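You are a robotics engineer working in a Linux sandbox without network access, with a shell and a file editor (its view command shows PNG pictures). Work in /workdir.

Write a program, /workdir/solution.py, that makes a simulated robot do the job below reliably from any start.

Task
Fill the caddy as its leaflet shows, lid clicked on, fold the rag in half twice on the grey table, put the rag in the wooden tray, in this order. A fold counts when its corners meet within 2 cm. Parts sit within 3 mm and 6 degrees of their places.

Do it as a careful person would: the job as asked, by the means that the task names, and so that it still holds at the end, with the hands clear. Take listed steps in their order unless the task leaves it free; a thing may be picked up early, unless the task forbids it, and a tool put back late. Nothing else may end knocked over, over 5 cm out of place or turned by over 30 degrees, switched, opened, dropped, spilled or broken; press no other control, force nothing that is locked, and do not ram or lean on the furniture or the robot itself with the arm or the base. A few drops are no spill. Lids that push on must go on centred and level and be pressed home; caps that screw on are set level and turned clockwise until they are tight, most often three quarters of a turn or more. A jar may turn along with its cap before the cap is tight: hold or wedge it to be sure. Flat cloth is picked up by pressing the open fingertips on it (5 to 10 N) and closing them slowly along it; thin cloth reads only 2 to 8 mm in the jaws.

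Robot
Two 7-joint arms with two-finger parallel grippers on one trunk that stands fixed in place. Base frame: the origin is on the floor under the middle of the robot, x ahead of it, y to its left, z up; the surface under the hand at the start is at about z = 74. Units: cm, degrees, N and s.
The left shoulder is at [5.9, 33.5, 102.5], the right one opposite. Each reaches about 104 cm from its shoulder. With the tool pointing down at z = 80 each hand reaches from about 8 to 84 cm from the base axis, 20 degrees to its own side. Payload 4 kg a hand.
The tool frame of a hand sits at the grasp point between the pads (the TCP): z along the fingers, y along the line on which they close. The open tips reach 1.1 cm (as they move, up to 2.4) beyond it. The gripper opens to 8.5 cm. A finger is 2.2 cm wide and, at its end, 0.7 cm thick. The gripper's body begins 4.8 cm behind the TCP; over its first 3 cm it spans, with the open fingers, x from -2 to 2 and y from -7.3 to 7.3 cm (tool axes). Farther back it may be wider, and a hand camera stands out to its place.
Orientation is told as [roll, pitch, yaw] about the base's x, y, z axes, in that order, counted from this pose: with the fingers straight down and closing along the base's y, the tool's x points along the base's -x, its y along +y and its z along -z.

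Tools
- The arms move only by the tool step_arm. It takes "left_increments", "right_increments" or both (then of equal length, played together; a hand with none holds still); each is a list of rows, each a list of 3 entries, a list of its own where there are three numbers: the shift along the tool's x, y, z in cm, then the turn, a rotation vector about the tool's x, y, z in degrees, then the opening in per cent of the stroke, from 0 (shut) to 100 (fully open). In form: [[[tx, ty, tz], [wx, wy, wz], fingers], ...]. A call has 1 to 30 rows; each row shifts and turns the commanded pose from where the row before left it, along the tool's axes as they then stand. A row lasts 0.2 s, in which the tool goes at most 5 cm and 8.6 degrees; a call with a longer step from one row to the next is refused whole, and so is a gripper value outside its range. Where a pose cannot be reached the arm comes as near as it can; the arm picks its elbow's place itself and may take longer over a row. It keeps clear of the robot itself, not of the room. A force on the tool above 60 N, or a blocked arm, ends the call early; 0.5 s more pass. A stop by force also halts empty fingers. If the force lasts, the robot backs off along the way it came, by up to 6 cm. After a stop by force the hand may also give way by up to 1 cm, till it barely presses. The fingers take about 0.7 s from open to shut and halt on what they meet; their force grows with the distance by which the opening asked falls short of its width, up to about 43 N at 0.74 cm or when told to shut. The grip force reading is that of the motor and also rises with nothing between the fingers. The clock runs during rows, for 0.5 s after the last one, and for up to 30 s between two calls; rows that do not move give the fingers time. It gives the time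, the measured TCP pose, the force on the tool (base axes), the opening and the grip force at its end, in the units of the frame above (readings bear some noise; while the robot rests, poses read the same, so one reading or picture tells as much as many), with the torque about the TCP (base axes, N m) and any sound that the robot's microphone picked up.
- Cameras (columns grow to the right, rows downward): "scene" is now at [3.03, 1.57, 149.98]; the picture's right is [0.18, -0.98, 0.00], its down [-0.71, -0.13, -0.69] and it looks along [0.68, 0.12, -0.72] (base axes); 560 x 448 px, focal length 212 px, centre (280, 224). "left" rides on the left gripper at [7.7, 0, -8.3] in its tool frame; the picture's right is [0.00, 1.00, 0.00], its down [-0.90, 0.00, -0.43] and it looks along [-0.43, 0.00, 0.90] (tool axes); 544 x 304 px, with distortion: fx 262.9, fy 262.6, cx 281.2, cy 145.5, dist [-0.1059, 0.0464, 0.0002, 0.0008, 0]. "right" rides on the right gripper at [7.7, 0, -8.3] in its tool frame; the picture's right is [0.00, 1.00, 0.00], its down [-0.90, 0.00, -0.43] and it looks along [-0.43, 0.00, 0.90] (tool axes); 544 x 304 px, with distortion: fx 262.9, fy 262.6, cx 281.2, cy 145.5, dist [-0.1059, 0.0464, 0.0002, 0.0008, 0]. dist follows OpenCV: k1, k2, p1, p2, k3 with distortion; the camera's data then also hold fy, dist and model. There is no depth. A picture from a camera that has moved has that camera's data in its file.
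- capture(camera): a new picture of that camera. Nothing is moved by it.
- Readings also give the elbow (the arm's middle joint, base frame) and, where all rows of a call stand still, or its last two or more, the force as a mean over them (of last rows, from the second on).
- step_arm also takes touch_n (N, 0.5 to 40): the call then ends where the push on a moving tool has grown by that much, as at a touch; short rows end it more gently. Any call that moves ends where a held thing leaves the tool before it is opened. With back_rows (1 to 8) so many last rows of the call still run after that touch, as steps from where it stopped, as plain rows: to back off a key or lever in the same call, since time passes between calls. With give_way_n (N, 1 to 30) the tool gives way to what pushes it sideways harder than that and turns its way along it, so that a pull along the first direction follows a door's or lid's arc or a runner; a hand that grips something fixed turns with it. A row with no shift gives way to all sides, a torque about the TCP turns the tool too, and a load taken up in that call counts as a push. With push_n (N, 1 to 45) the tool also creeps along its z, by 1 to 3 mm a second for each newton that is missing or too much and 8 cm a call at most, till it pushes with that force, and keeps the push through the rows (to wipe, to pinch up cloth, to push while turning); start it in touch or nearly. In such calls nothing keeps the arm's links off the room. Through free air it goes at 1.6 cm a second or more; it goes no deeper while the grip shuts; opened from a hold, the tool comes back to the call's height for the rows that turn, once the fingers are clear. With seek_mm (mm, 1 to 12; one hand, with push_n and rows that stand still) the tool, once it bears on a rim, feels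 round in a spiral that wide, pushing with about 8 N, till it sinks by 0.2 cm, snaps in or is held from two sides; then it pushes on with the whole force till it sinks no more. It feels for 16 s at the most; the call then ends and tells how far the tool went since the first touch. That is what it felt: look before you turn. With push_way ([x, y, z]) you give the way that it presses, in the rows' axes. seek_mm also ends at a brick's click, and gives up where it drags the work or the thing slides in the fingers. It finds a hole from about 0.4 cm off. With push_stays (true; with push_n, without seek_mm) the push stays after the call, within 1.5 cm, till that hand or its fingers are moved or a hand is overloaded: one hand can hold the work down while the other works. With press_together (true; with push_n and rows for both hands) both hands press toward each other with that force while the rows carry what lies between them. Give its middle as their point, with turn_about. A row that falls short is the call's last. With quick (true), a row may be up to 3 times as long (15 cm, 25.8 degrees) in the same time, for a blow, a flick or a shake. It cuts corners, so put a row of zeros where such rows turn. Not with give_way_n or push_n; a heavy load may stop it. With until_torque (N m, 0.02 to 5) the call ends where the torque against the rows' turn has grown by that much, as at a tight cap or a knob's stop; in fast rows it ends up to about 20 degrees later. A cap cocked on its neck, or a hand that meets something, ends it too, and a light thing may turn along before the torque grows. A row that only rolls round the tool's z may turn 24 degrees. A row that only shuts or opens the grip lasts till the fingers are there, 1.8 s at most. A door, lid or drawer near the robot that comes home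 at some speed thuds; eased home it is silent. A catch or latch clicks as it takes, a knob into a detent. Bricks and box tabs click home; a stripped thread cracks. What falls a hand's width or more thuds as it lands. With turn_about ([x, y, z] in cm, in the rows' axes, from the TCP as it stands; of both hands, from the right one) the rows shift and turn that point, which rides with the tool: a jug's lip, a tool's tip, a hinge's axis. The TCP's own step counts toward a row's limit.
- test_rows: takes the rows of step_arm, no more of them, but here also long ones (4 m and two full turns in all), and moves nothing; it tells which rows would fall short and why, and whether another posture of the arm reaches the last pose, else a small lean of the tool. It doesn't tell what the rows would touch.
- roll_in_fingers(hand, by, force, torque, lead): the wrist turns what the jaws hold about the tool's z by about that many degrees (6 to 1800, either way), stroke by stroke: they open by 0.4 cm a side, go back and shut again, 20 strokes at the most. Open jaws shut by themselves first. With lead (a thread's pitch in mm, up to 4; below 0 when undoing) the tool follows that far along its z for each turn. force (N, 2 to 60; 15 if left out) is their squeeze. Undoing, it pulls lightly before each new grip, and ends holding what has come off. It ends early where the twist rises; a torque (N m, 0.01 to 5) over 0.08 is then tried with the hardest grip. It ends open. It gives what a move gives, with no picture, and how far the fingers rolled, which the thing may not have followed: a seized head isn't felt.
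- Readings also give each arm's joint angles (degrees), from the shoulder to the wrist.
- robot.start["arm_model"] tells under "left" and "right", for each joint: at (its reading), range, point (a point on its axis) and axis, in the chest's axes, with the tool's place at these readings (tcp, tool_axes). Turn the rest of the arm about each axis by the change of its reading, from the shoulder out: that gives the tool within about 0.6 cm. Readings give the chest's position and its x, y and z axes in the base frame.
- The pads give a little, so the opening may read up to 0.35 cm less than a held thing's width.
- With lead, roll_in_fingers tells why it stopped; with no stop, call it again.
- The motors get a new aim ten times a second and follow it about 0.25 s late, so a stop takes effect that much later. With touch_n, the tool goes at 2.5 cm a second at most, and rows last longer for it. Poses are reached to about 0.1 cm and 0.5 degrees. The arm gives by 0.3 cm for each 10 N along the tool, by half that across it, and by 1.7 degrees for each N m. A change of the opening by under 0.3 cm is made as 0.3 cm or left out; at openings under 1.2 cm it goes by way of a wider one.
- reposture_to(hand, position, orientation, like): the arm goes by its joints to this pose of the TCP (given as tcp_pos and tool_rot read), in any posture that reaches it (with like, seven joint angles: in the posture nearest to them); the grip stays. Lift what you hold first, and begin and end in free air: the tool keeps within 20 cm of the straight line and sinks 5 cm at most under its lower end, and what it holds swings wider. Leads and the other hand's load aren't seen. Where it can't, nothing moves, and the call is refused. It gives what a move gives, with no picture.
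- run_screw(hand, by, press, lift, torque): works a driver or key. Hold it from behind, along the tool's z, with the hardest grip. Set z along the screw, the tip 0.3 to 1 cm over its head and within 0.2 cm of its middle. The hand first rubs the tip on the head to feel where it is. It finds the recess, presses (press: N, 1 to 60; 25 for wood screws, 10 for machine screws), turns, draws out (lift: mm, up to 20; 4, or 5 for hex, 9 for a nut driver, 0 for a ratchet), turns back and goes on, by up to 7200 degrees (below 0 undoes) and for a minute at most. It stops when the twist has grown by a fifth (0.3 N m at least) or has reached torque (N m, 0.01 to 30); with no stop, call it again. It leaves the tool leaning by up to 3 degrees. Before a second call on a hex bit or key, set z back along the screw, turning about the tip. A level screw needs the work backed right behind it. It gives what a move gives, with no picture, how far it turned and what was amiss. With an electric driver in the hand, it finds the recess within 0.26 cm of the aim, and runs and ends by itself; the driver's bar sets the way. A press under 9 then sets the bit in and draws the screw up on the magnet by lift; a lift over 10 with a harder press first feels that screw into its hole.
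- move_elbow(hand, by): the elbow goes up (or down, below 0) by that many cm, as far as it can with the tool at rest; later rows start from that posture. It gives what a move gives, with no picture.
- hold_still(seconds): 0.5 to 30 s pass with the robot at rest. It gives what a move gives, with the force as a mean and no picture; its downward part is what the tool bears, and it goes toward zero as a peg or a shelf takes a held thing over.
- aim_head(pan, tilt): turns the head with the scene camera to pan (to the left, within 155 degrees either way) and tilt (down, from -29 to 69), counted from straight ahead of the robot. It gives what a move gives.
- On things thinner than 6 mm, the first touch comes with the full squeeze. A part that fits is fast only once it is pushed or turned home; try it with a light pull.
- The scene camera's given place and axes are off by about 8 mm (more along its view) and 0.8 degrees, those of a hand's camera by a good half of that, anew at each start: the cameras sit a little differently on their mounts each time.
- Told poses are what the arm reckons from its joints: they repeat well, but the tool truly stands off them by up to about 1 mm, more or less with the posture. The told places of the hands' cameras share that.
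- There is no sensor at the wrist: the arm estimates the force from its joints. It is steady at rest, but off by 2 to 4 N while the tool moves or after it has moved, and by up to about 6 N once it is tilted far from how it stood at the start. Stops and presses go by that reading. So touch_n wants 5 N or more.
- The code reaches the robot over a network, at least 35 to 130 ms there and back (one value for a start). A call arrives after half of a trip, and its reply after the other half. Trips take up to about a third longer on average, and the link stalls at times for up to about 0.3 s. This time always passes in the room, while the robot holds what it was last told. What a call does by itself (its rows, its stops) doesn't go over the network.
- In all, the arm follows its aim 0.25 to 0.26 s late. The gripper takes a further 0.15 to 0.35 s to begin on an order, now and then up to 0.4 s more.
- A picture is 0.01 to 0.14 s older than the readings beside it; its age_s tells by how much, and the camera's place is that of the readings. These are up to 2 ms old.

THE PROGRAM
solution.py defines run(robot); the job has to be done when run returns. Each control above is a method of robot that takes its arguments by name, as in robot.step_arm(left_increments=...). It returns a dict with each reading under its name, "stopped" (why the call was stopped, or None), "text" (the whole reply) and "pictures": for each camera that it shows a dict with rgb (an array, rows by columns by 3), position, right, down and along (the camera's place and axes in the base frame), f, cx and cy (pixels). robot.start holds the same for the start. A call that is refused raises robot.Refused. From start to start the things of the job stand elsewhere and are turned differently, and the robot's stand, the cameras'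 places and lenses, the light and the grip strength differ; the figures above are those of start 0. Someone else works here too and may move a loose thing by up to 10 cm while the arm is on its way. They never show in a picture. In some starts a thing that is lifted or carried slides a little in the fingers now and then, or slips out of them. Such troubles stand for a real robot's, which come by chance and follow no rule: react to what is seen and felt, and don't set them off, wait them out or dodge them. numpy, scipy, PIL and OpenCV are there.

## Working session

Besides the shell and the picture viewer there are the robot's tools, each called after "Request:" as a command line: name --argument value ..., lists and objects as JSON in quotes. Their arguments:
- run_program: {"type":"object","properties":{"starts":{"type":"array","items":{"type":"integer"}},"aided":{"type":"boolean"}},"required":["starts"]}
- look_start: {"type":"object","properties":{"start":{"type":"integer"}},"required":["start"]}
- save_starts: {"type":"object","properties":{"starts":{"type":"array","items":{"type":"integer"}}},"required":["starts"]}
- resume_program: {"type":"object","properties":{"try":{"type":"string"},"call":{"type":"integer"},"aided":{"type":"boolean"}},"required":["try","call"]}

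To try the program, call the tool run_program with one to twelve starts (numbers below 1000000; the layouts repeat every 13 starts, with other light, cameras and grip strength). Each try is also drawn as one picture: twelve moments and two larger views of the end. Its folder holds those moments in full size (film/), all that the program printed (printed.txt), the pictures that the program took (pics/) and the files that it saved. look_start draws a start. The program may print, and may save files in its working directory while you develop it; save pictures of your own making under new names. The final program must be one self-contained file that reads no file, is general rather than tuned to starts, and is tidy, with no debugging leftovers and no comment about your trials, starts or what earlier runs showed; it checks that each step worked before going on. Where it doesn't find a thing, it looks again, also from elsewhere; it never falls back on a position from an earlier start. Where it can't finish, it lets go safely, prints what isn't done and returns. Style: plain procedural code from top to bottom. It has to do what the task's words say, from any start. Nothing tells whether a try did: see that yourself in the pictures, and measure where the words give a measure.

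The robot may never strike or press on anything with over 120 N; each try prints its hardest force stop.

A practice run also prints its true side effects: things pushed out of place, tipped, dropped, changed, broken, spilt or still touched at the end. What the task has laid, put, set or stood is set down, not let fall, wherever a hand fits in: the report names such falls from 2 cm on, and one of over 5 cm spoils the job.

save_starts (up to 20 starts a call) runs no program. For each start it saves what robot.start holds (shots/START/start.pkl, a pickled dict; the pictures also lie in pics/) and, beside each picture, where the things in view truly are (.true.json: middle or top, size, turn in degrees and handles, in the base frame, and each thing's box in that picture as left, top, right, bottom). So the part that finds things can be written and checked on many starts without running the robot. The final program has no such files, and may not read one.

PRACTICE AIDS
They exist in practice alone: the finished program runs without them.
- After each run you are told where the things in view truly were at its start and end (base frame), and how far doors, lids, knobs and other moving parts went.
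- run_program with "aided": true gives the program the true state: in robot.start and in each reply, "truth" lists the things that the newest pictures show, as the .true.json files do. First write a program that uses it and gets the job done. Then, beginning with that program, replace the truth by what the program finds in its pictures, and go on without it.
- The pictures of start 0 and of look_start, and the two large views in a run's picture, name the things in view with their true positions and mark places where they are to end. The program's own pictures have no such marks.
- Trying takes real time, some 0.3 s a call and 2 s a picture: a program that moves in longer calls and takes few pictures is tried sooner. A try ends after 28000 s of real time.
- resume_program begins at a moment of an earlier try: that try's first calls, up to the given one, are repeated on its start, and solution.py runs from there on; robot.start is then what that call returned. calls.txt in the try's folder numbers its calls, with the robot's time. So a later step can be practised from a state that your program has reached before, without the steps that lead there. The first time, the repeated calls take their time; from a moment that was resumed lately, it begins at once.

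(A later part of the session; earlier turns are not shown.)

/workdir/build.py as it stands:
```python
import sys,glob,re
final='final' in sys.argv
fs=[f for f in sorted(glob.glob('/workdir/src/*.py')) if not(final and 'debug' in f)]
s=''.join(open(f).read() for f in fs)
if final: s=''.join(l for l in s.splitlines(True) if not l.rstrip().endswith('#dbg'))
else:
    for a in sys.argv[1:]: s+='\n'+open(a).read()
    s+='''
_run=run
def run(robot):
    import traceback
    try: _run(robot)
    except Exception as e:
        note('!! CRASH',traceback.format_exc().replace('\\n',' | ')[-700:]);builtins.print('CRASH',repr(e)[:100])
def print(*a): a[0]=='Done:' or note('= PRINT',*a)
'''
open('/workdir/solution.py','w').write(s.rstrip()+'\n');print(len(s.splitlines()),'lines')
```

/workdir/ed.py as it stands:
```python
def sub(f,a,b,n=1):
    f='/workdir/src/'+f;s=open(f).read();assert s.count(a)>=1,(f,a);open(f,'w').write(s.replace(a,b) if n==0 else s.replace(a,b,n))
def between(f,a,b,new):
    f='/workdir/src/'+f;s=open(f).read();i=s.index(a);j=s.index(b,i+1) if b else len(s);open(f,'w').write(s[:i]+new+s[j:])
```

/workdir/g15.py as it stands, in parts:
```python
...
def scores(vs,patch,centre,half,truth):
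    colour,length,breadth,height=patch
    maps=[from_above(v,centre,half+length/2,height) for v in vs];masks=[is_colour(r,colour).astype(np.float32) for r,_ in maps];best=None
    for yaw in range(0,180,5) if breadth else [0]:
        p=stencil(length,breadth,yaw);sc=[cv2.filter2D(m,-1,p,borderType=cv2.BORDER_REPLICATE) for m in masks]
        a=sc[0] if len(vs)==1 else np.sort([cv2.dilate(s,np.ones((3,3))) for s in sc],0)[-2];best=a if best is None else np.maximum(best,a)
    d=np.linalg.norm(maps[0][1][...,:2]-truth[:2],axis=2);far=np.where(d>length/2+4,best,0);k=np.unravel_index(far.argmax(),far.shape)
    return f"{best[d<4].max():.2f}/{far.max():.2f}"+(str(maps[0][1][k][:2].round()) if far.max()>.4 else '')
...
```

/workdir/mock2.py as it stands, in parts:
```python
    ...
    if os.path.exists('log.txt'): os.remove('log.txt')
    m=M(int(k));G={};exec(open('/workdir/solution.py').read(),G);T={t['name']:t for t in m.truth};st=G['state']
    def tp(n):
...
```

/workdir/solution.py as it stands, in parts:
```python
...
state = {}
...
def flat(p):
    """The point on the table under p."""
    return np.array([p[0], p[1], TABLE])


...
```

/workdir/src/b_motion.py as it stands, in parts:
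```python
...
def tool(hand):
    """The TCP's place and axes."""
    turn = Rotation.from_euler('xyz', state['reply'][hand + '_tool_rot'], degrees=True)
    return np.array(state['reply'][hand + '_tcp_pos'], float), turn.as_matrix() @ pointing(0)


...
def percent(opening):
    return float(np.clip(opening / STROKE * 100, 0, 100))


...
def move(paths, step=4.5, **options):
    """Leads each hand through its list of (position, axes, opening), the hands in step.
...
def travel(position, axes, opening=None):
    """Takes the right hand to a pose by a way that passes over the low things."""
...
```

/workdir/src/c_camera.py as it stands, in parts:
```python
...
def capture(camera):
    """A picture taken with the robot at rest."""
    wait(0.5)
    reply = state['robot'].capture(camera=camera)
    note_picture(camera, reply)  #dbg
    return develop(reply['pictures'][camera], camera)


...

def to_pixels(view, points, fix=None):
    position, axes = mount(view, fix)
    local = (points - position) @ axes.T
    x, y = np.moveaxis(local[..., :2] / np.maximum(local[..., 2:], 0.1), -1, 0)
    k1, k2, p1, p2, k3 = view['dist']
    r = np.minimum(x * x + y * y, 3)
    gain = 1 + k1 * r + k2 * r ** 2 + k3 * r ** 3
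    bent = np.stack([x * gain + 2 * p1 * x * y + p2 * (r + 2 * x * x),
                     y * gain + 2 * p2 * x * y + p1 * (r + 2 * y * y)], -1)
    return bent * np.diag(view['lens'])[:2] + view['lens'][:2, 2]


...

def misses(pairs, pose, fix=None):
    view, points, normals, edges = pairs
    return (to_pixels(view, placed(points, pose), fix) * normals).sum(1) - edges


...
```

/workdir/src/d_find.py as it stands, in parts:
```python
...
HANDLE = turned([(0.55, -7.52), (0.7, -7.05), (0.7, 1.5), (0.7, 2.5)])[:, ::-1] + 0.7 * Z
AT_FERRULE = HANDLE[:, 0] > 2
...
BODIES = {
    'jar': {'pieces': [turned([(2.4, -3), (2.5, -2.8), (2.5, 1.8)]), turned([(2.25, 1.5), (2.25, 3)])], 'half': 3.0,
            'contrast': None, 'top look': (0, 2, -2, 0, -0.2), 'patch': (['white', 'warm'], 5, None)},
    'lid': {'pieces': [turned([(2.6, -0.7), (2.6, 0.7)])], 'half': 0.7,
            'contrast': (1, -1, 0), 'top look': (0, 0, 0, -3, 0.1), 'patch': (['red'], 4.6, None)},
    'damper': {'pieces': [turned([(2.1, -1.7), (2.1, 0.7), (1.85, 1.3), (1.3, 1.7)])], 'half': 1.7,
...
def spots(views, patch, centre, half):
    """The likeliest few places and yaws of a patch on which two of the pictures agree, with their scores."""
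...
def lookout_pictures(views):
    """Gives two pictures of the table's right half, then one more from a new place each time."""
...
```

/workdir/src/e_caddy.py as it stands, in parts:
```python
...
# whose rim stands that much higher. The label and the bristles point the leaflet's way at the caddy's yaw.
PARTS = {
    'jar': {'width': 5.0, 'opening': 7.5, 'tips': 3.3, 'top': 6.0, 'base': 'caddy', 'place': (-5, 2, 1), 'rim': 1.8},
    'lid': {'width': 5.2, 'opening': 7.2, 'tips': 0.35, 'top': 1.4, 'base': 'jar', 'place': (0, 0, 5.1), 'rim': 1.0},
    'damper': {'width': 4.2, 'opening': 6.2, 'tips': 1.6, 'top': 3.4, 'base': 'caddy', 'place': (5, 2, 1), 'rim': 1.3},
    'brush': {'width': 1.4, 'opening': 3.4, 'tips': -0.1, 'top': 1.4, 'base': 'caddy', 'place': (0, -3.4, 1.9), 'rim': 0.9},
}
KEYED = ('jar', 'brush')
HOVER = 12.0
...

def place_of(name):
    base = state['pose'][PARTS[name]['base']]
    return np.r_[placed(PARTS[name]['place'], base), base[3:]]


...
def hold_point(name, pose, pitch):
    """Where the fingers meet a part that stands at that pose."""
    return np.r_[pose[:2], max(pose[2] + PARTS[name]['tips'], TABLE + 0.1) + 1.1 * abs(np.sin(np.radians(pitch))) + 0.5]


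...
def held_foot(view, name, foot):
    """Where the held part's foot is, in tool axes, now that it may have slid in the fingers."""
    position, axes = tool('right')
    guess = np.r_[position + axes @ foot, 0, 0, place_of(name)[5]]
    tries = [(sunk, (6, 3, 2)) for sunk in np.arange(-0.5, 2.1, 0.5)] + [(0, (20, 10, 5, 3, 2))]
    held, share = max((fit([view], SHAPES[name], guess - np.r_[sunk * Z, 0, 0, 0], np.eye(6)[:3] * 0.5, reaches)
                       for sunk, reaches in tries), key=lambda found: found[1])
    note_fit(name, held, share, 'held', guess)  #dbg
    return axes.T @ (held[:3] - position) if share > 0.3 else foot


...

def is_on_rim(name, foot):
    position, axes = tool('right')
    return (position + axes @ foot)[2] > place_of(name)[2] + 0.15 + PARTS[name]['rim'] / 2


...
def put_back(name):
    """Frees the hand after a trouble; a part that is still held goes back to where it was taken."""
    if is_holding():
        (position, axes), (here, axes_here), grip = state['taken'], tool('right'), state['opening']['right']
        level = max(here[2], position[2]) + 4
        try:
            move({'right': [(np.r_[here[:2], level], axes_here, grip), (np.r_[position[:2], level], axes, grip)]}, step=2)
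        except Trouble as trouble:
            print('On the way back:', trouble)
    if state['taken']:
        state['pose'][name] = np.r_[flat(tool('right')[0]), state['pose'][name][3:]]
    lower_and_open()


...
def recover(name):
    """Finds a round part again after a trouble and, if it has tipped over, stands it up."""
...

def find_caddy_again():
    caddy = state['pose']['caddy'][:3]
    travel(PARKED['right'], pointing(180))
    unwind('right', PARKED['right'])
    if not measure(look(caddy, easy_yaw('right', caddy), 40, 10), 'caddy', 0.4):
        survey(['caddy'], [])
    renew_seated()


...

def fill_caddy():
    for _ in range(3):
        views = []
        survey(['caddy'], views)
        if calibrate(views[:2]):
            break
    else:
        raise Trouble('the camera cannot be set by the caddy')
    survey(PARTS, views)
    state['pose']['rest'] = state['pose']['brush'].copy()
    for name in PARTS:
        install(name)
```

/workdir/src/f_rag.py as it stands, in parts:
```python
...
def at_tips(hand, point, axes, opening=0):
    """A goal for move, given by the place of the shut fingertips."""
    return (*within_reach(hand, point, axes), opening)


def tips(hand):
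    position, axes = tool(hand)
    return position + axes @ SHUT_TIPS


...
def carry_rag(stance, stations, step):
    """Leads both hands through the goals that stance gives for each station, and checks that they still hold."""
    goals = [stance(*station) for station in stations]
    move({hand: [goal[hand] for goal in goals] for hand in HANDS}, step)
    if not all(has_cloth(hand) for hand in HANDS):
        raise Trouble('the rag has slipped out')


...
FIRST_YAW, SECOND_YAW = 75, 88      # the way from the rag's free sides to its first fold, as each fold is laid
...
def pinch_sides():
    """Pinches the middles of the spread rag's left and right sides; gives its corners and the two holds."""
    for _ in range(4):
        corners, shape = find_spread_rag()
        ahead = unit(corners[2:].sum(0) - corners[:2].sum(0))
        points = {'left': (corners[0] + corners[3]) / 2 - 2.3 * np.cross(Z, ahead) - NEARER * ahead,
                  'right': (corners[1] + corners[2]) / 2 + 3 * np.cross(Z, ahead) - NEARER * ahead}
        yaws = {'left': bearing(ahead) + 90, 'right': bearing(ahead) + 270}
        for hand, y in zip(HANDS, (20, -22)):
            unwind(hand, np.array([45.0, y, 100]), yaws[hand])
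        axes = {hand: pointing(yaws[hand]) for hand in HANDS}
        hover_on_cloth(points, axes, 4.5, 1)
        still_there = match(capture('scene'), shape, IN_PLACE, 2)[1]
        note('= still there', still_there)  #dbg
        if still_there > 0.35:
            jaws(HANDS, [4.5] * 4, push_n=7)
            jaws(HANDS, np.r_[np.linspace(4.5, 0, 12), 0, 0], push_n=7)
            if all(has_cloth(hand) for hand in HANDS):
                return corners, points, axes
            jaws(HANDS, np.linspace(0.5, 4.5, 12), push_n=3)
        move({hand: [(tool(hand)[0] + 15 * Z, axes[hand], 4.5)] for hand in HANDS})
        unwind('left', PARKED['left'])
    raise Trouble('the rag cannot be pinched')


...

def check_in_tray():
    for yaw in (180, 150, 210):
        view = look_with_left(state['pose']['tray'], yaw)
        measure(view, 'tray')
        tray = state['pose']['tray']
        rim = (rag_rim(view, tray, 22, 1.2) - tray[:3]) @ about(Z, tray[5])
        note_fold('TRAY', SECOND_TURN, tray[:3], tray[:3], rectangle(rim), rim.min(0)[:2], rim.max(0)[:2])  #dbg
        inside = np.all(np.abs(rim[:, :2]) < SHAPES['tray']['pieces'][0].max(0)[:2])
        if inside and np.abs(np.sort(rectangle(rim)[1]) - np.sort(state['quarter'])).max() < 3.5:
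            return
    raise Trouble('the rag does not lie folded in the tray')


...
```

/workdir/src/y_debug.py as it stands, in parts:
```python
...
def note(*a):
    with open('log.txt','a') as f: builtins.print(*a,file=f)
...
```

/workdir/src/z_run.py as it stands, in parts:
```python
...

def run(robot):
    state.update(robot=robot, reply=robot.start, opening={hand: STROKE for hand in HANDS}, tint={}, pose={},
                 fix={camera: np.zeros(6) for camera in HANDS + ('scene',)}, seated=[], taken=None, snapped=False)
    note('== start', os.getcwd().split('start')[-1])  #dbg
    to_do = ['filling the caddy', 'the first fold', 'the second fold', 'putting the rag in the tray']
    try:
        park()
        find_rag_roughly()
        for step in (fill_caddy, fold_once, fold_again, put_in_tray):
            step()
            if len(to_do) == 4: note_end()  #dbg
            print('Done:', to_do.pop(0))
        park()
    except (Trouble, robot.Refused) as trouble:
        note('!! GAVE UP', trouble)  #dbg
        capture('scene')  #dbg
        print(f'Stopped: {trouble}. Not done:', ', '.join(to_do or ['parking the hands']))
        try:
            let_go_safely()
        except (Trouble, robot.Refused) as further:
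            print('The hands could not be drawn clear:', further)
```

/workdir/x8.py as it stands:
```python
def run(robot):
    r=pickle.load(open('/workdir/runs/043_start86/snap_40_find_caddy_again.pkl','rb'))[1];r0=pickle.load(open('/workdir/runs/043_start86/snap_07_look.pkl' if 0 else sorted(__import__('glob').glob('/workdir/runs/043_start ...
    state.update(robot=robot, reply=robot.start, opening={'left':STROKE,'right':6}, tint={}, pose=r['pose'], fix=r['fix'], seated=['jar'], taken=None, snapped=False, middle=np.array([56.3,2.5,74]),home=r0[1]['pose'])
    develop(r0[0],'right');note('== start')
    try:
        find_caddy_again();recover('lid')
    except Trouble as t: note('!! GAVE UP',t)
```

Request:
resume_program --try "043_start86" --call 182 --aided true

```text
start 86: the program ran to its end; ended at 443 s after 21 calls; force stops 0; side effects: none; picture: runs/052_start86/film.png
truly, at the start (base frame, cm): paste caddy middle [46.1, -33.7, 75.4], turned 92.0 degrees; paste jar middle [72.5, -24.0, 77.0], turned 106.0 degrees; sponge damper middle [58.5, -22.7, 75.7], turned -50.0 degrees; round brush middle [64.3, -35.4, 75.9], turned -94.0 degrees; jar lid middle [85.3, -22.6, 74.7], turned 16.0 degrees; rag middle [56.3, 2.5, 74.1], its own corners [[40.9, 21.4, 74.1], [40.8, -14.8, 74.1], [70.8, -15.8, 74.1], [70.9, 20.4, 74.3]], 100% lying open; grey table top [65.3, 1.0, 74.0], turned -90.0 degrees; wooden tray top [54.3, 36.5, 74.5], turned -90.0 degrees; brush rest middle [64.3, -33.9, 74.9], turned -94.0 degrees; wooden tray middle [54.3, 36.5, 75.5], turned -90.0 degrees; leaflet middle [83.0, 8.5, 87.3], turned -92.0 degrees
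truly, at the end (base frame, cm): paste caddy middle [46.0, -33.6, 75.4], turned 91.0 degrees; paste jar middle [44.1, -38.6, 78.0], turned 89.0 degrees; sponge damper middle [58.5, -22.7, 75.7], turned -50.0 degrees; round brush middle [64.4, -35.6, 75.9], turned -92.0 degrees; jar lid middle [73.8, -29.4, 74.7], turned 143.0 degrees; rag middle [56.3, 2.5, 74.1], its own corners [[40.9, 21.4, 74.1], [40.8, -14.8, 74.1], [70.8, -15.8, 74.1], [70.9, 20.4, 74.3]], 100% lying open; grey table top [65.3, 1.0, 74.0], turned -90.0 degrees; wooden tray top [54.3, 36.5, 74.5], turned -90.0 degrees; brush rest middle [64.5, -34.2, 74.9], turned -91.0 degrees; wooden tray middle [54.3, 36.5, 75.5], turned -90.0 degrees; leaflet middle [83.0, 8.5, 87.3], turned -92.0 degrees
```

```bash
cd /workdir && cat runs/052_start86/log.txt | cut -c1-200 | head -60; ls runs/052_start86
```

```text
== start
  t=393.9  | r [40.05 -41.93 108.07] [-0.2 -0.2 -179.9] F[1.0 0.1 -0.7] w6.07 J[-66 48 -111 92 45 104 -40]  
  t=400.7  | r [43.76 -33.63 104.38] [-0.1 10.0 179.9] F[-1.0 0.7 -0.8] w6.07 J[-10 4 -10 104 0 62 1]  
  picture 1 find_caddy_again
= fit 1 caddy  0.86 err [-0.03  0.1   0.  ] 0.3
  t=405.9  | r [46.91 -28.31 98.49] [0.0 -15.2 -60.9] F[-0.3 0.8 -0.3] w6.07 J[-3 17 -26 102 26 63 85]  
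  picture 2 recover
  t=411.3  | r [56.72 -34.25 98.47] [0.0 -15.1 179.3] F[0.9 1.2 1.4] w6.07 J[-1 42 1 59 0 95 1]  
  picture 3 recover
  t=417.1  | r [46.72 -39.77 98.52] [0.1 -14.8 59.0] F[1.0 1.5 -0.3] w6.07 J[-1 16 25 103 -24 63 -85]  
  picture 4 recover
= fit 4 lid search 0.44 err [-0.28 -0.31 -0.3 ] 87.0 TILT 174
= tipped 4 lid 1.40 err [ 0.09 -0.12  0.32] tilt 179 at -153 true 174 -87.0 [74.0, 76.0]
= stand lid [ -3.33  26.5  -24.   250.    64.  ] [ 72.3 -33.5  74.7]
  t=424.9  | r [60.71 -34.17 89.27] [0.0 -0.2 26.5] F[1.2 0.7 0.6] w7.2 J[16 42 32 79 -23 65 -134]  
  t=426.5  | r [59.12 -34.97 79.63] [0.2 -23.9 26.3] F[-1.0 1.1 -2.2] w7.2 J[-8 39 4 110 -58 20 -90]  
  t=428.3 {'touch_n': 8} | r [60.15 -34.55 77.14] [0.3 -24.0 26.2] F[1.0 0.4 -0.3] w7.15 J[-9 43 1 109 -61 17 -87]  
  t=430.8  | r [60.17 -34.59 77.26] [0.0 -24.4 26.8] F[0.8 0.8 -0.9] w5.21 J[-10 43 0 109 -62 16 -85]  
  t=432.8  | r [60.21 -34.51 78.29] [0.0 -24.4 26.8] F[-1.1 2.0 -1.2] w5.21 J[-9 42 2 109 -60 18 -87]  
  t=439.5  | r [71.45 -33.58 85.48] [0.1 -0.2 -126.5] F[0.5 1.3 -0.2] w5.21 J[-6 58 -16 49 14 74 47]  
!!  t=442.5  | r [71.83 -34.84 79.47] [-0.1 63.8 -110.2] F[1.2 2.2 -0.7] w4.15 J[-47 85 -55 60 -10 57 106] stopped in row 10 (right hand): the held thing left the tool; the commanded pose is now the m
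!! GAVE UP stopped in row 10 (right hand): the held thing left the tool; the commanded pose is now the measured one
calls.txt
film
film.png
log.txt
pics
printed.txt
snap_01_find_caddy_again.pkl
snap_02_recover.pkl
snap_03_recover.pkl
snap_04_recover.pkl
solution.py
```

```bash
cd /workdir && python3 - <<'E'
s=open('x8.py').read()
s=s[:s.index('    try:')]+'''    for _ in range(4):
        try:
            find_caddy_again();recover('lid');note('= recovered');break
        except Trouble as t: note('!! trouble',t);put_back('lid')
    capture('scene')
'''
open('x8.py','w').write(s)
E
python3 build.py x8.py
```

```text
1533 lines
```

Request:
resume_program --try "043_start86" --call 182 --aided true

```text
start 86: the program ran to its end; ended at 506 s after 54 calls; force stops 0; side effects: none; picture: runs/053_start86/film.png
truly, at the start (base frame, cm): paste caddy middle [46.1, -33.7, 75.4], turned 92.0 degrees; paste jar middle [72.5, -24.0, 77.0], turned 106.0 degrees; sponge damper middle [58.5, -22.7, 75.7], turned -50.0 degrees; round brush middle [64.3, -35.4, 75.9], turned -94.0 degrees; jar lid middle [85.3, -22.6, 74.7], turned 16.0 degrees; rag middle [56.3, 2.5, 74.1], its own corners [[40.9, 21.4, 74.1], [40.8, -14.8, 74.1], [70.8, -15.8, 74.1], [70.9, 20.4, 74.3]], 100% lying open; grey table top [65.3, 1.0, 74.0], turned -90.0 degrees; wooden tray top [54.3, 36.5, 74.5], turned -90.0 degrees; brush rest middle [64.3, -33.9, 74.9], turned -94.0 degrees; wooden tray middle [54.3, 36.5, 75.5], turned -90.0 degrees; leaflet middle [83.0, 8.5, 87.3], turned -92.0 degrees
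truly, at the end (base frame, cm): paste caddy middle [46.0, -33.6, 75.4], turned 91.0 degrees; paste jar middle [44.1, -38.6, 78.0], turned 89.0 degrees; sponge damper middle [58.5, -22.7, 75.7], turned -50.0 degrees; round brush middle [64.4, -35.6, 75.9], turned -92.0 degrees; jar lid middle [72.6, -33.2, 74.7], turned -34.0 degrees; rag middle [56.3, 2.5, 74.1], its own corners [[40.9, 21.4, 74.1], [40.8, -14.8, 74.1], [70.8, -15.8, 74.1], [70.9, 20.4, 74.3]], 100% lying open; grey table top [65.3, 1.0, 74.0], turned -90.0 degrees; wooden tray top [54.3, 36.5, 74.5], turned -90.0 degrees; brush rest middle [64.4, -34.2, 74.9], turned -91.0 degrees; wooden tray middle [54.3, 36.5, 75.5], turned -90.0 degrees
```

```bash
cd /workdir && grep -E '^=|^!!' runs/053_start86/log.txt | cut -c1-200
```

```text
== start
= fit 1 caddy  0.85 err [-0.03  0.09  0.  ] 0.4
= fit 4 lid search 0.45 err [-0.34 -0.27 -0.3 ] 87.0 TILT 174
= tipped 4 lid 1.38 err [ 0.07 -0.1   0.3 ] tilt 179 at -12 true 174 -87.0 [74.0, 76.0]
= stand lid [ -2.94 167.91 -16.   250.    64.  ] [ 72.3 -33.5  74.7]
= tipped 7 lid 1.57 err [-0.09 -0.08 -0.03] tilt 90 at 71 true 90 -18.0 [73.4, 79.8]
= stand lid [ -0.05 251.28   0.   250.    64.  ] [ 72.3 -33.5  74.7]
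= fit 10 lid search 0.93 err [0.12 0.11 0.  ] 34.0
= recovered
```

```bash
cd /workdir && python3 build.py final && cp solution.py final_v1.py && grep -nE "dbg|note|peek|pickle|open\(|os\.|truth|start ?[0-9]" solution.py; python3 -m pyflakes solution.py 2>&1 | head; awk 'length>125' solution.py | wc -l; awk 'length>120' solution.py | wc -l; python3 - <<'E'
import re,ast
s=open('/workdir/solution.py').read()
t=ast.parse(s)
names=[n.name for n in t.body if isinstance(n,(ast.FunctionDef,ast.ClassDef))]+[x.id for n in t.body if isinstance(n,ast.Assign) for tt in n.targets for x in ast.walk(tt) if isinstance(x,ast.Name)]
for n in names:
    if len(re.findall(r'\b'+n+r'\b',s))<2: print('unused',n)
for f in t.body:
    if isinstance(f,ast.FunctionDef):
        st={x.id for x in ast.walk(f) if isinstance(x,ast.Name) and isinstance(x.ctx,ast.Store)}|{a.arg for a in f.args.args}
        ld={x.id for x in ast.walk(f) if isinstance(x,ast.Name) and isinstance(x.ctx,ast.Load)}
        if st-ld-{'_'}: print(f.name,st-ld-{'_'})
        if not ast.get_docstring(f): print('nodoc',f.name,end='; ')
print()
print([m.start() for m in re.finditer(r'\n\n\n\n',s)])
for m in re.finditer(r'# -{20,}.*',s): print(repr(s[m.start()-30:m.end()+3]))
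E
cat mock2.py | head -60
```

```text
1427 lines
855:def lower_and_open():
875:    lower_and_open()
904:    lower_and_open()
1067:    """The spread rag's corners and its shape; also notes the table's edge and the tray.
1401:        lower_and_open()
python3.13: No module named pyflakes
0
10
unused run
nodoc about; nodoc unit; nodoc bearing; nodoc wrap; nodoc width; nodoc percent; nodoc wait; nodoc to_pixels; nodoc box; nodoc misses; nodoc place_of; nodoc is_holding; nodoc renew_seated; nodoc is_on_rim; is_in_place {'position'}
nodoc find_caddy_again; nodoc fill_caddy; nodoc look_with_left; nodoc tips; nodoc has_cloth; nodoc check_in_tray; nodoc park; nodoc run; 
[7825]
'n (angle + 180) % 360 - 180\n\n\n# ---------------------------------------------------------------- moving the arms\n\nd'
'osition, axes, opening)]})\n\n\n\n# ---------------------------------------------------------------- pictures\n\nC'
' red - blue - warmth > 1.1)\n\n\n# ---------------------------------------------------------------- fitting shapes to pictures\n\nd'
', 2)[1] for view in views])\n\n\n# ---------------------------------------------------------------- finding the things\n\n#'
' * worked\n    return worked\n\n\n# ---------------------------------------------------------------- filling the caddy\n\n#'
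"ARTS:\n        install(name)\n\n\n# ---------------------------------------------------------------- finding the rag, the table's edge and the tray\n\nP"
' turn[:, 1]).mean(), TABLE]\n\n\n# ---------------------------------------------------------------- holding the rag\n\nO'
'rise in (2, 5)]}, step=0.8)\n\n\n# ---------------------------------------------------------------- folding the rag\n\nF'
"_[state['quarter'] / 2, 0])\n\n\n# ---------------------------------------------------------------- putting the rag in the tray\n\nd"
"ight'])\n    check_in_tray()\n\n\n# ---------------------------------------------------------------- the job\n\nd"
# dry run with perception replaced by the start's truth, to reach every line
import sys,os,random
exec(open('/workdir/mock.py').read().split('for k in sys.argv')[0])
for k in sys.argv[1:]:
    d=f'/tmp/mock_start{k}';os.makedirs(d,exist_ok=True);os.chdir(d);random.seed(int(k))
    if os.path.exists('log.txt'): os.remove('log.txt')
    m=M(int(k));G={};exec(open('/workdir/solution.py').read(),G);T={t['name']:t for t in m.truth};st=G['state']
    def tp(n):
        t=T[G['NAMES'][n]]
        if n=='tray': return np.r_[t['top'][:2],74,0,0,0]
        return np.array([*t['centre'][:2],t['centre'][2]-t['size'][2]/2,0,0,t['yaw']],float)
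    G['search']=lambda v,n,c,h:tp(n);G['calibrate']=lambda v:True
    G['settle']=lambda v,n,p:(p.copy(),1 if len(v)<3 else random.choice([0,1]));G['fit']=lambda v,s,p,f,r=0:(p.copy(),1)
    G['width']=lambda h:st['opening'][h]+((1.5 if st['opening'][h]>.6 else .9) if random.random()>.03 else 0)
    f=G['find_tipped'];G['find_tipped']=lambda v,n,p:(f(v,n,p),(tp(n)[:3]+[0,0,2.5],np.array(random.choice([[0,0,1.],[.6,.8,0]]))))[1]
    G['read_label']=lambda s=None:True
    rr=G['rag_rim'];sc=None
    def rag_rim(v,c,h,z=.1):
        sc=G['develop'](m.start['pictures']['scene'],'scene');r=rr(sc,[55,5],45)
        if h>20: return r
        pass
        r=(r-r.mean(0))*[.6,.42,1]
        return r+np.array([c[0],c[1],74])+(np.array([9,7.5,0]) if h<10 else 0)
    re_=G['rectangle'];G['rectangle']=lambda r:(*re_(r)[:2],.9)
    te=G['table_edge'];G['table_edge']=lambda v,c:(te(G['develop'](m.start['pictures']['scene'],'scene'),c),T['grey table']['top'][0]-30)[1]
    G['rag_rim']=rag_rim;G['has_cloth']=lambda h:True
    ma=G['match'];G['match']=lambda *a:(ma(*a)[0],1)
    o=m.step_arm
    def sa(**kw):
        r=o(**kw);r['text']='heard: snap';return r
    m.step_arm=sa;G['run'](m);print('mock ok',k,m.r['clock'],st['seated']);os.system("grep -E '^(!!|= PRINT|= stand|= TRAY)' log.txt | cut -c1-700 | tail -8")
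```

```bash
cd /workdir && awk 'length>120 {print FILENAME": "length": "$0}' src/[a-fz]*.py | grep -v '#dbg'; tail -c 200 src/b_motion.py | cat -A | tail -5; head -c 100 src/c_camera.py | cat -A | head -3
```

```text
src/b_motion.py: 125:                 row = axes.T @ (now[hand][0] - position), Rotation.from_matrix(axes.T @ now[hand][1]).as_rotvec(degrees=True)
src/d_find.py: 122:     'brush': {'pieces': [HANDLE[~AT_FERRULE | (HANDLE[:, 2] > 0.69)]], 'holes': [HANDLE[AT_FERRULE & (HANDLE[:, 2] > 1)]],
src/d_find.py: 121:         agreed.append(scores[0] if len(views) == 1 else np.sort([cv2.dilate(s, np.ones((3, 3))) for s in scores], 0)[-2])
src/e_caddy.py: 124:     'brush': {'width': 1.4, 'opening': 3.4, 'tips': -0.1, 'top': 1.4, 'base': 'caddy', 'place': (0, -3.4, 1.9), 'rim': 0.9},
src/e_caddy.py: 122:             move({'right': [(np.r_[here[:2], level], axes_here, grip), (np.r_[position[:2], level], axes, grip)]}, step=2)
src/e_caddy.py: 121:     for rough, _ in spots(next(lookout_pictures([])), BODIES[name]['patch'] + (2.3,), state['middle'] + [6, -30, 0], 40):
src/f_rag.py: 122: NEARER = 0.2                        # how much nearer than its seen middle the rag is pinched, for its halves to hang even
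src/f_rag.py: 123:     """Checks that the rag about there is a quarter of its size, with the head or else the left hand; gives its corners."""
src/f_rag.py: 121:     carry_rag(stance, [(forward, aside, 3, lean, 0, 0, 0, FIRST_YAW), (forward + 1, aside, 14, 40, 5, 0.4, 5, FIRST_YAW),
src/z_run.py: 125:         move({hand: [at_tips(hand, flat(tips(hand)) + offset, tool(hand)[1]) for offset in way] for hand in holders}, step=2)
s_here = tool('right')$
    rise = [(here + Z * (TABLE + 12 - here[2]), axes_here, state['opening']['right'])] if here[2] < TABLE + 12 else []$
    move({'right': rise + [(position, axes, opening)]})$
$
$
$
# ---------------------------------------------------------------- pictures$
$
```

```bash
cd /workdir && python3 - <<'E'
from ed import *
sub('c_camera.py',"\n# ---------------------------------------------------------------- pictures","# ---------------------------------------------------------------- pictures")
sub('b_motion.py',"""                row = axes.T @ (now[hand][0] - position), Rotation.from_matrix(axes.T @ now[hand][1]).as_rotvec(degrees=True)
                rows[hand].append(np.round(row, 4).tolist() + [percent(goal[2])])
""","""                turn = Rotation.from_matrix(axes.T @ now[hand][1]).as_rotvec(degrees=True)
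                rows[hand].append(np.round([axes.T @ (now[hand][0] - position), turn], 4).tolist() + [percent(goal[2])])
""")
sub('d_find.py',"""    'brush': {'pieces': [HANDLE[~AT_FERRULE | (HANDLE[:, 2] > 0.69)]], 'holes': [HANDLE[AT_FERRULE & (HANDLE[:, 2] > 1)]],
""","""    'brush': {'pieces': [HANDLE[~AT_FERRULE | (HANDLE[:, 2] > 0.69)]],
              'holes': [HANDLE[AT_FERRULE & (HANDLE[:, 2] > 1)]],
""")
sub('d_find.py',"""        agreed.append(scores[0] if len(views) == 1 else np.sort([cv2.dilate(s, np.ones((3, 3))) for s in scores], 0)[-2])
""","""        widened = [cv2.dilate(score, np.ones((3, 3))) for score in scores]
        agreed.append(scores[0] if len(views) == 1 else np.sort(widened, 0)[-2])
""")
between('e_caddy.py',"PARTS = {","KEYED","""PARTS = {
    'jar': dict(width=5.0, opening=7.5, tips=3.3, top=6.0, base='caddy', place=(-5, 2, 1), rim=1.8),
    'lid': dict(width=5.2, opening=7.2, tips=0.35, top=1.4, base='jar', place=(0, 0, 5.1), rim=1.0),
    'damper': dict(width=4.2, opening=6.2, tips=1.6, top=3.4, base='caddy', place=(5, 2, 1), rim=1.3),
    'brush': dict(width=1.4, opening=3.4, tips=-0.1, top=1.4, base='caddy', place=(0, -3.4, 1.9), rim=0.9),
}
""")
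sub('e_caddy.py',"""        level = max(here[2], position[2]) + 4
        try:
            move({'right': [(np.r_[here[:2], level], axes_here, grip), (np.r_[position[:2], level], axes, grip)]}, step=2)
""","""        level = max(here[2], position[2]) + 4
        path = [(np.r_[here[:2], level], axes_here, grip), (np.r_[position[:2], level], axes, grip)]
        try:
            move({'right': path}, step=2)
""")
sub('e_caddy.py',"""    for rough, _ in spots(next(lookout_pictures([])), BODIES[name]['patch'] + (2.3,), state['middle'] + [6, -30, 0], 40):
""","""    views = next(lookout_pictures([]))
    for rough, _ in spots(views, BODIES[name]['patch'] + (2.3,), state['middle'] + [6, -30, 0], 40):
""")
sub('f_rag.py',"# how much nearer than its seen middle the rag is pinched, for its halves to hang even","# how much nearer than its seen middle the rag is pinched, to hang even")
sub('f_rag.py','"""Checks that the rag about there is a quarter of its size, with the head or else the left hand; gives its corners."""','"""Checks with the head, or else the left hand, that the rag there is a quarter of its size; gives its corners."""')
sub('f_rag.py',"""    carry_rag(stance, [(forward, aside, 3, lean, 0, 0, 0, FIRST_YAW), (forward + 1, aside, 14, 40, 5, 0.4, 5, FIRST_YAW),
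""","""    carry_rag(stance, [(forward, aside, 3, lean, 0, 0, 0, FIRST_YAW),
                       (forward + 1, aside, 14, 40, 5, 0.4, 5, FIRST_YAW),
""")
sub('z_run.py',"""        move({hand: [at_tips(hand, flat(tips(hand)) + offset, tool(hand)[1]) for offset in way] for hand in holders}, step=2)
""","""        move({hand: [at_tips(hand, flat(tips(hand)) + offset, tool(hand)[1]) for offset in way]
              for hand in holders}, step=2)
""")
sub('e_caddy.py',"""    position, axes = tool('right')
    travel(hold_point(name, place_of(name), 0)""","""    axes = tool('right')[1]
    travel(hold_point(name, place_of(name), 0)""")
sub('e_caddy.py',"def place_of(name):\n",'def place_of(name):\n    """The pose at which a part is to end."""\n')
sub('e_caddy.py',"def is_on_rim(name, foot):\n",'def is_on_rim(name, foot):\n    """Whether the held part is still too high to be in its place."""\n')
sub('e_caddy.py',"def find_caddy_again():\n",'def find_caddy_again():\n    """Renews the caddy\'s pose after a trouble."""\n')
sub('e_caddy.py',"def fill_caddy():\n",'def fill_caddy():\n    """Finds the caddy and its parts, and puts them in one by one."""\n')
sub('f_rag.py',"def check_in_tray():\n",'def check_in_tray():\n    """Checks with the left hand\'s camera that the rag lies within the tray\'s walls, still a quarter of its size."""\n')
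sub('c_camera.py',"def to_pixels(view, points, fix=None):\n",'def to_pixels(view, points, fix=None):\n    """Where points of the room show in a picture."""\n')
sub('c_camera.py',"def misses(pairs, pose, fix=None):\n",'def misses(pairs, pose, fix=None):\n    """By how many pixels the outline misses the edges paired with it."""\n')
sub('z_run.py',"""    except (Trouble, robot.Refused) as trouble:
        note(""","""    except Exception as trouble:
        note('!! CRASH', __import__('traceback').format_exc().replace('\\n', ' | ')[-700:]) if not isinstance(trouble, (Trouble, robot.Refused)) else 0  #dbg
        note(""")
sub('z_run.py',"def run(robot):\n",'def run(robot):\n    """Does the job; if a step fails for whatever reason, it lets go and tells what is not done."""\n')
E
python3 build.py && python3 mock2.py 0 3 2>&1 | grep -E 'mock|CRASH|GAVE' ; python3 build.py final; awk 'length>120' solution.py; python3 -c "
import ast;s=open('/workdir/solution.py').read();ast.parse(s);print('\n\n\n\n' in s)"; tail -50 solution.py
```

```text
1537 lines
!! GAVE UP the rag does not lie folded in the tray
!! CRASH Traceback (most recent call last): |   File "<string>", line 1517, in run |   File "<string>", line 1263, in fold_once |   File "<string>", line 1236, in pinch_sides |   File "<string>", line 1117, in find_spread_rag |   File "<string>", line 1085, in find_tray |   File "/workdir/mock2.py", line 12, in <lambda> |     G['search']=lambda v,n,c,h:tp(n);G['calibrate']=lambda v:True |                                ~~^^^ |   File "/workdir/mock2.py", line 10, in tp |     if n=='tray': return np.r_[t['top'][:2],74,0,0,0] |                                ~^^^^^^^ | KeyError: 'top' | 
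!! GAVE UP 'top'
mock ok 0 208.0 ['jar', 'lid', 'damper', 'brush']
mock ok 3 116.4 ['jar', 'lid', 'damper', 'brush']
1440 lines
False


# ---------------------------------------------------------------- the job

def park():
    for hand in HANDS:
        unwind(hand, PARKED[hand])


def draw_clear(hands):
    """Lifts these hands off the table with their jaws open, and parks them."""
    for hand in hands:
        above = np.r_[tips(hand)[:2], max(tips(hand)[2], TABLE + 16)]
        move({hand: [at_tips(hand, above, tool(hand)[1], max(state['opening'][hand], LOOSE))]}, step=2)
        unwind(hand, PARKED[hand])


def let_go_safely():
    """Sets down on the table whatever the hands hold, and draws them clear."""
    holders = [hand for hand in HANDS if has_cloth(hand) and state['opening'][hand] == 0]
    if is_holding():
        lower_and_open()
    elif holders:
        draw_clear(set(HANDS) - set(holders))
        by = state['middle'] - np.mean([flat(tips(hand)) for hand in holders], 0)
        way = [12 * Z, by + 12 * Z, by + 3 * Z]
        move({hand: [at_tips(hand, flat(tips(hand)) + offset, tool(hand)[1]) for offset in way]
              for hand in holders}, step=2)
        jaws(holders, [LOOSE] * 4)
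    draw_clear(HANDS)


def run(robot):
    """Does the job; if a step fails for whatever reason, it lets go and tells what is not done."""
    state.update(robot=robot, reply=robot.start, opening={hand: STROKE for hand in HANDS}, tint={}, pose={},
                 fix={camera: np.zeros(6) for camera in HANDS + ('scene',)}, seated=[], taken=None, snapped=False)
    to_do = ['filling the caddy', 'the first fold', 'the second fold', 'putting the rag in the tray']
    try:
        park()
        find_rag_roughly()
        for step in (fill_caddy, fold_once, fold_again, put_in_tray):
            step()
            print('Done:', to_do.pop(0))
        park()
    except Exception as trouble:
        print(f'Stopped: {trouble}. Not done:', ', '.join(to_do or ['parking the hands']))
        try:
            let_go_safely()
        except (Trouble, robot.Refused) as further:
            print('The hands could not be drawn clear:', further)
```

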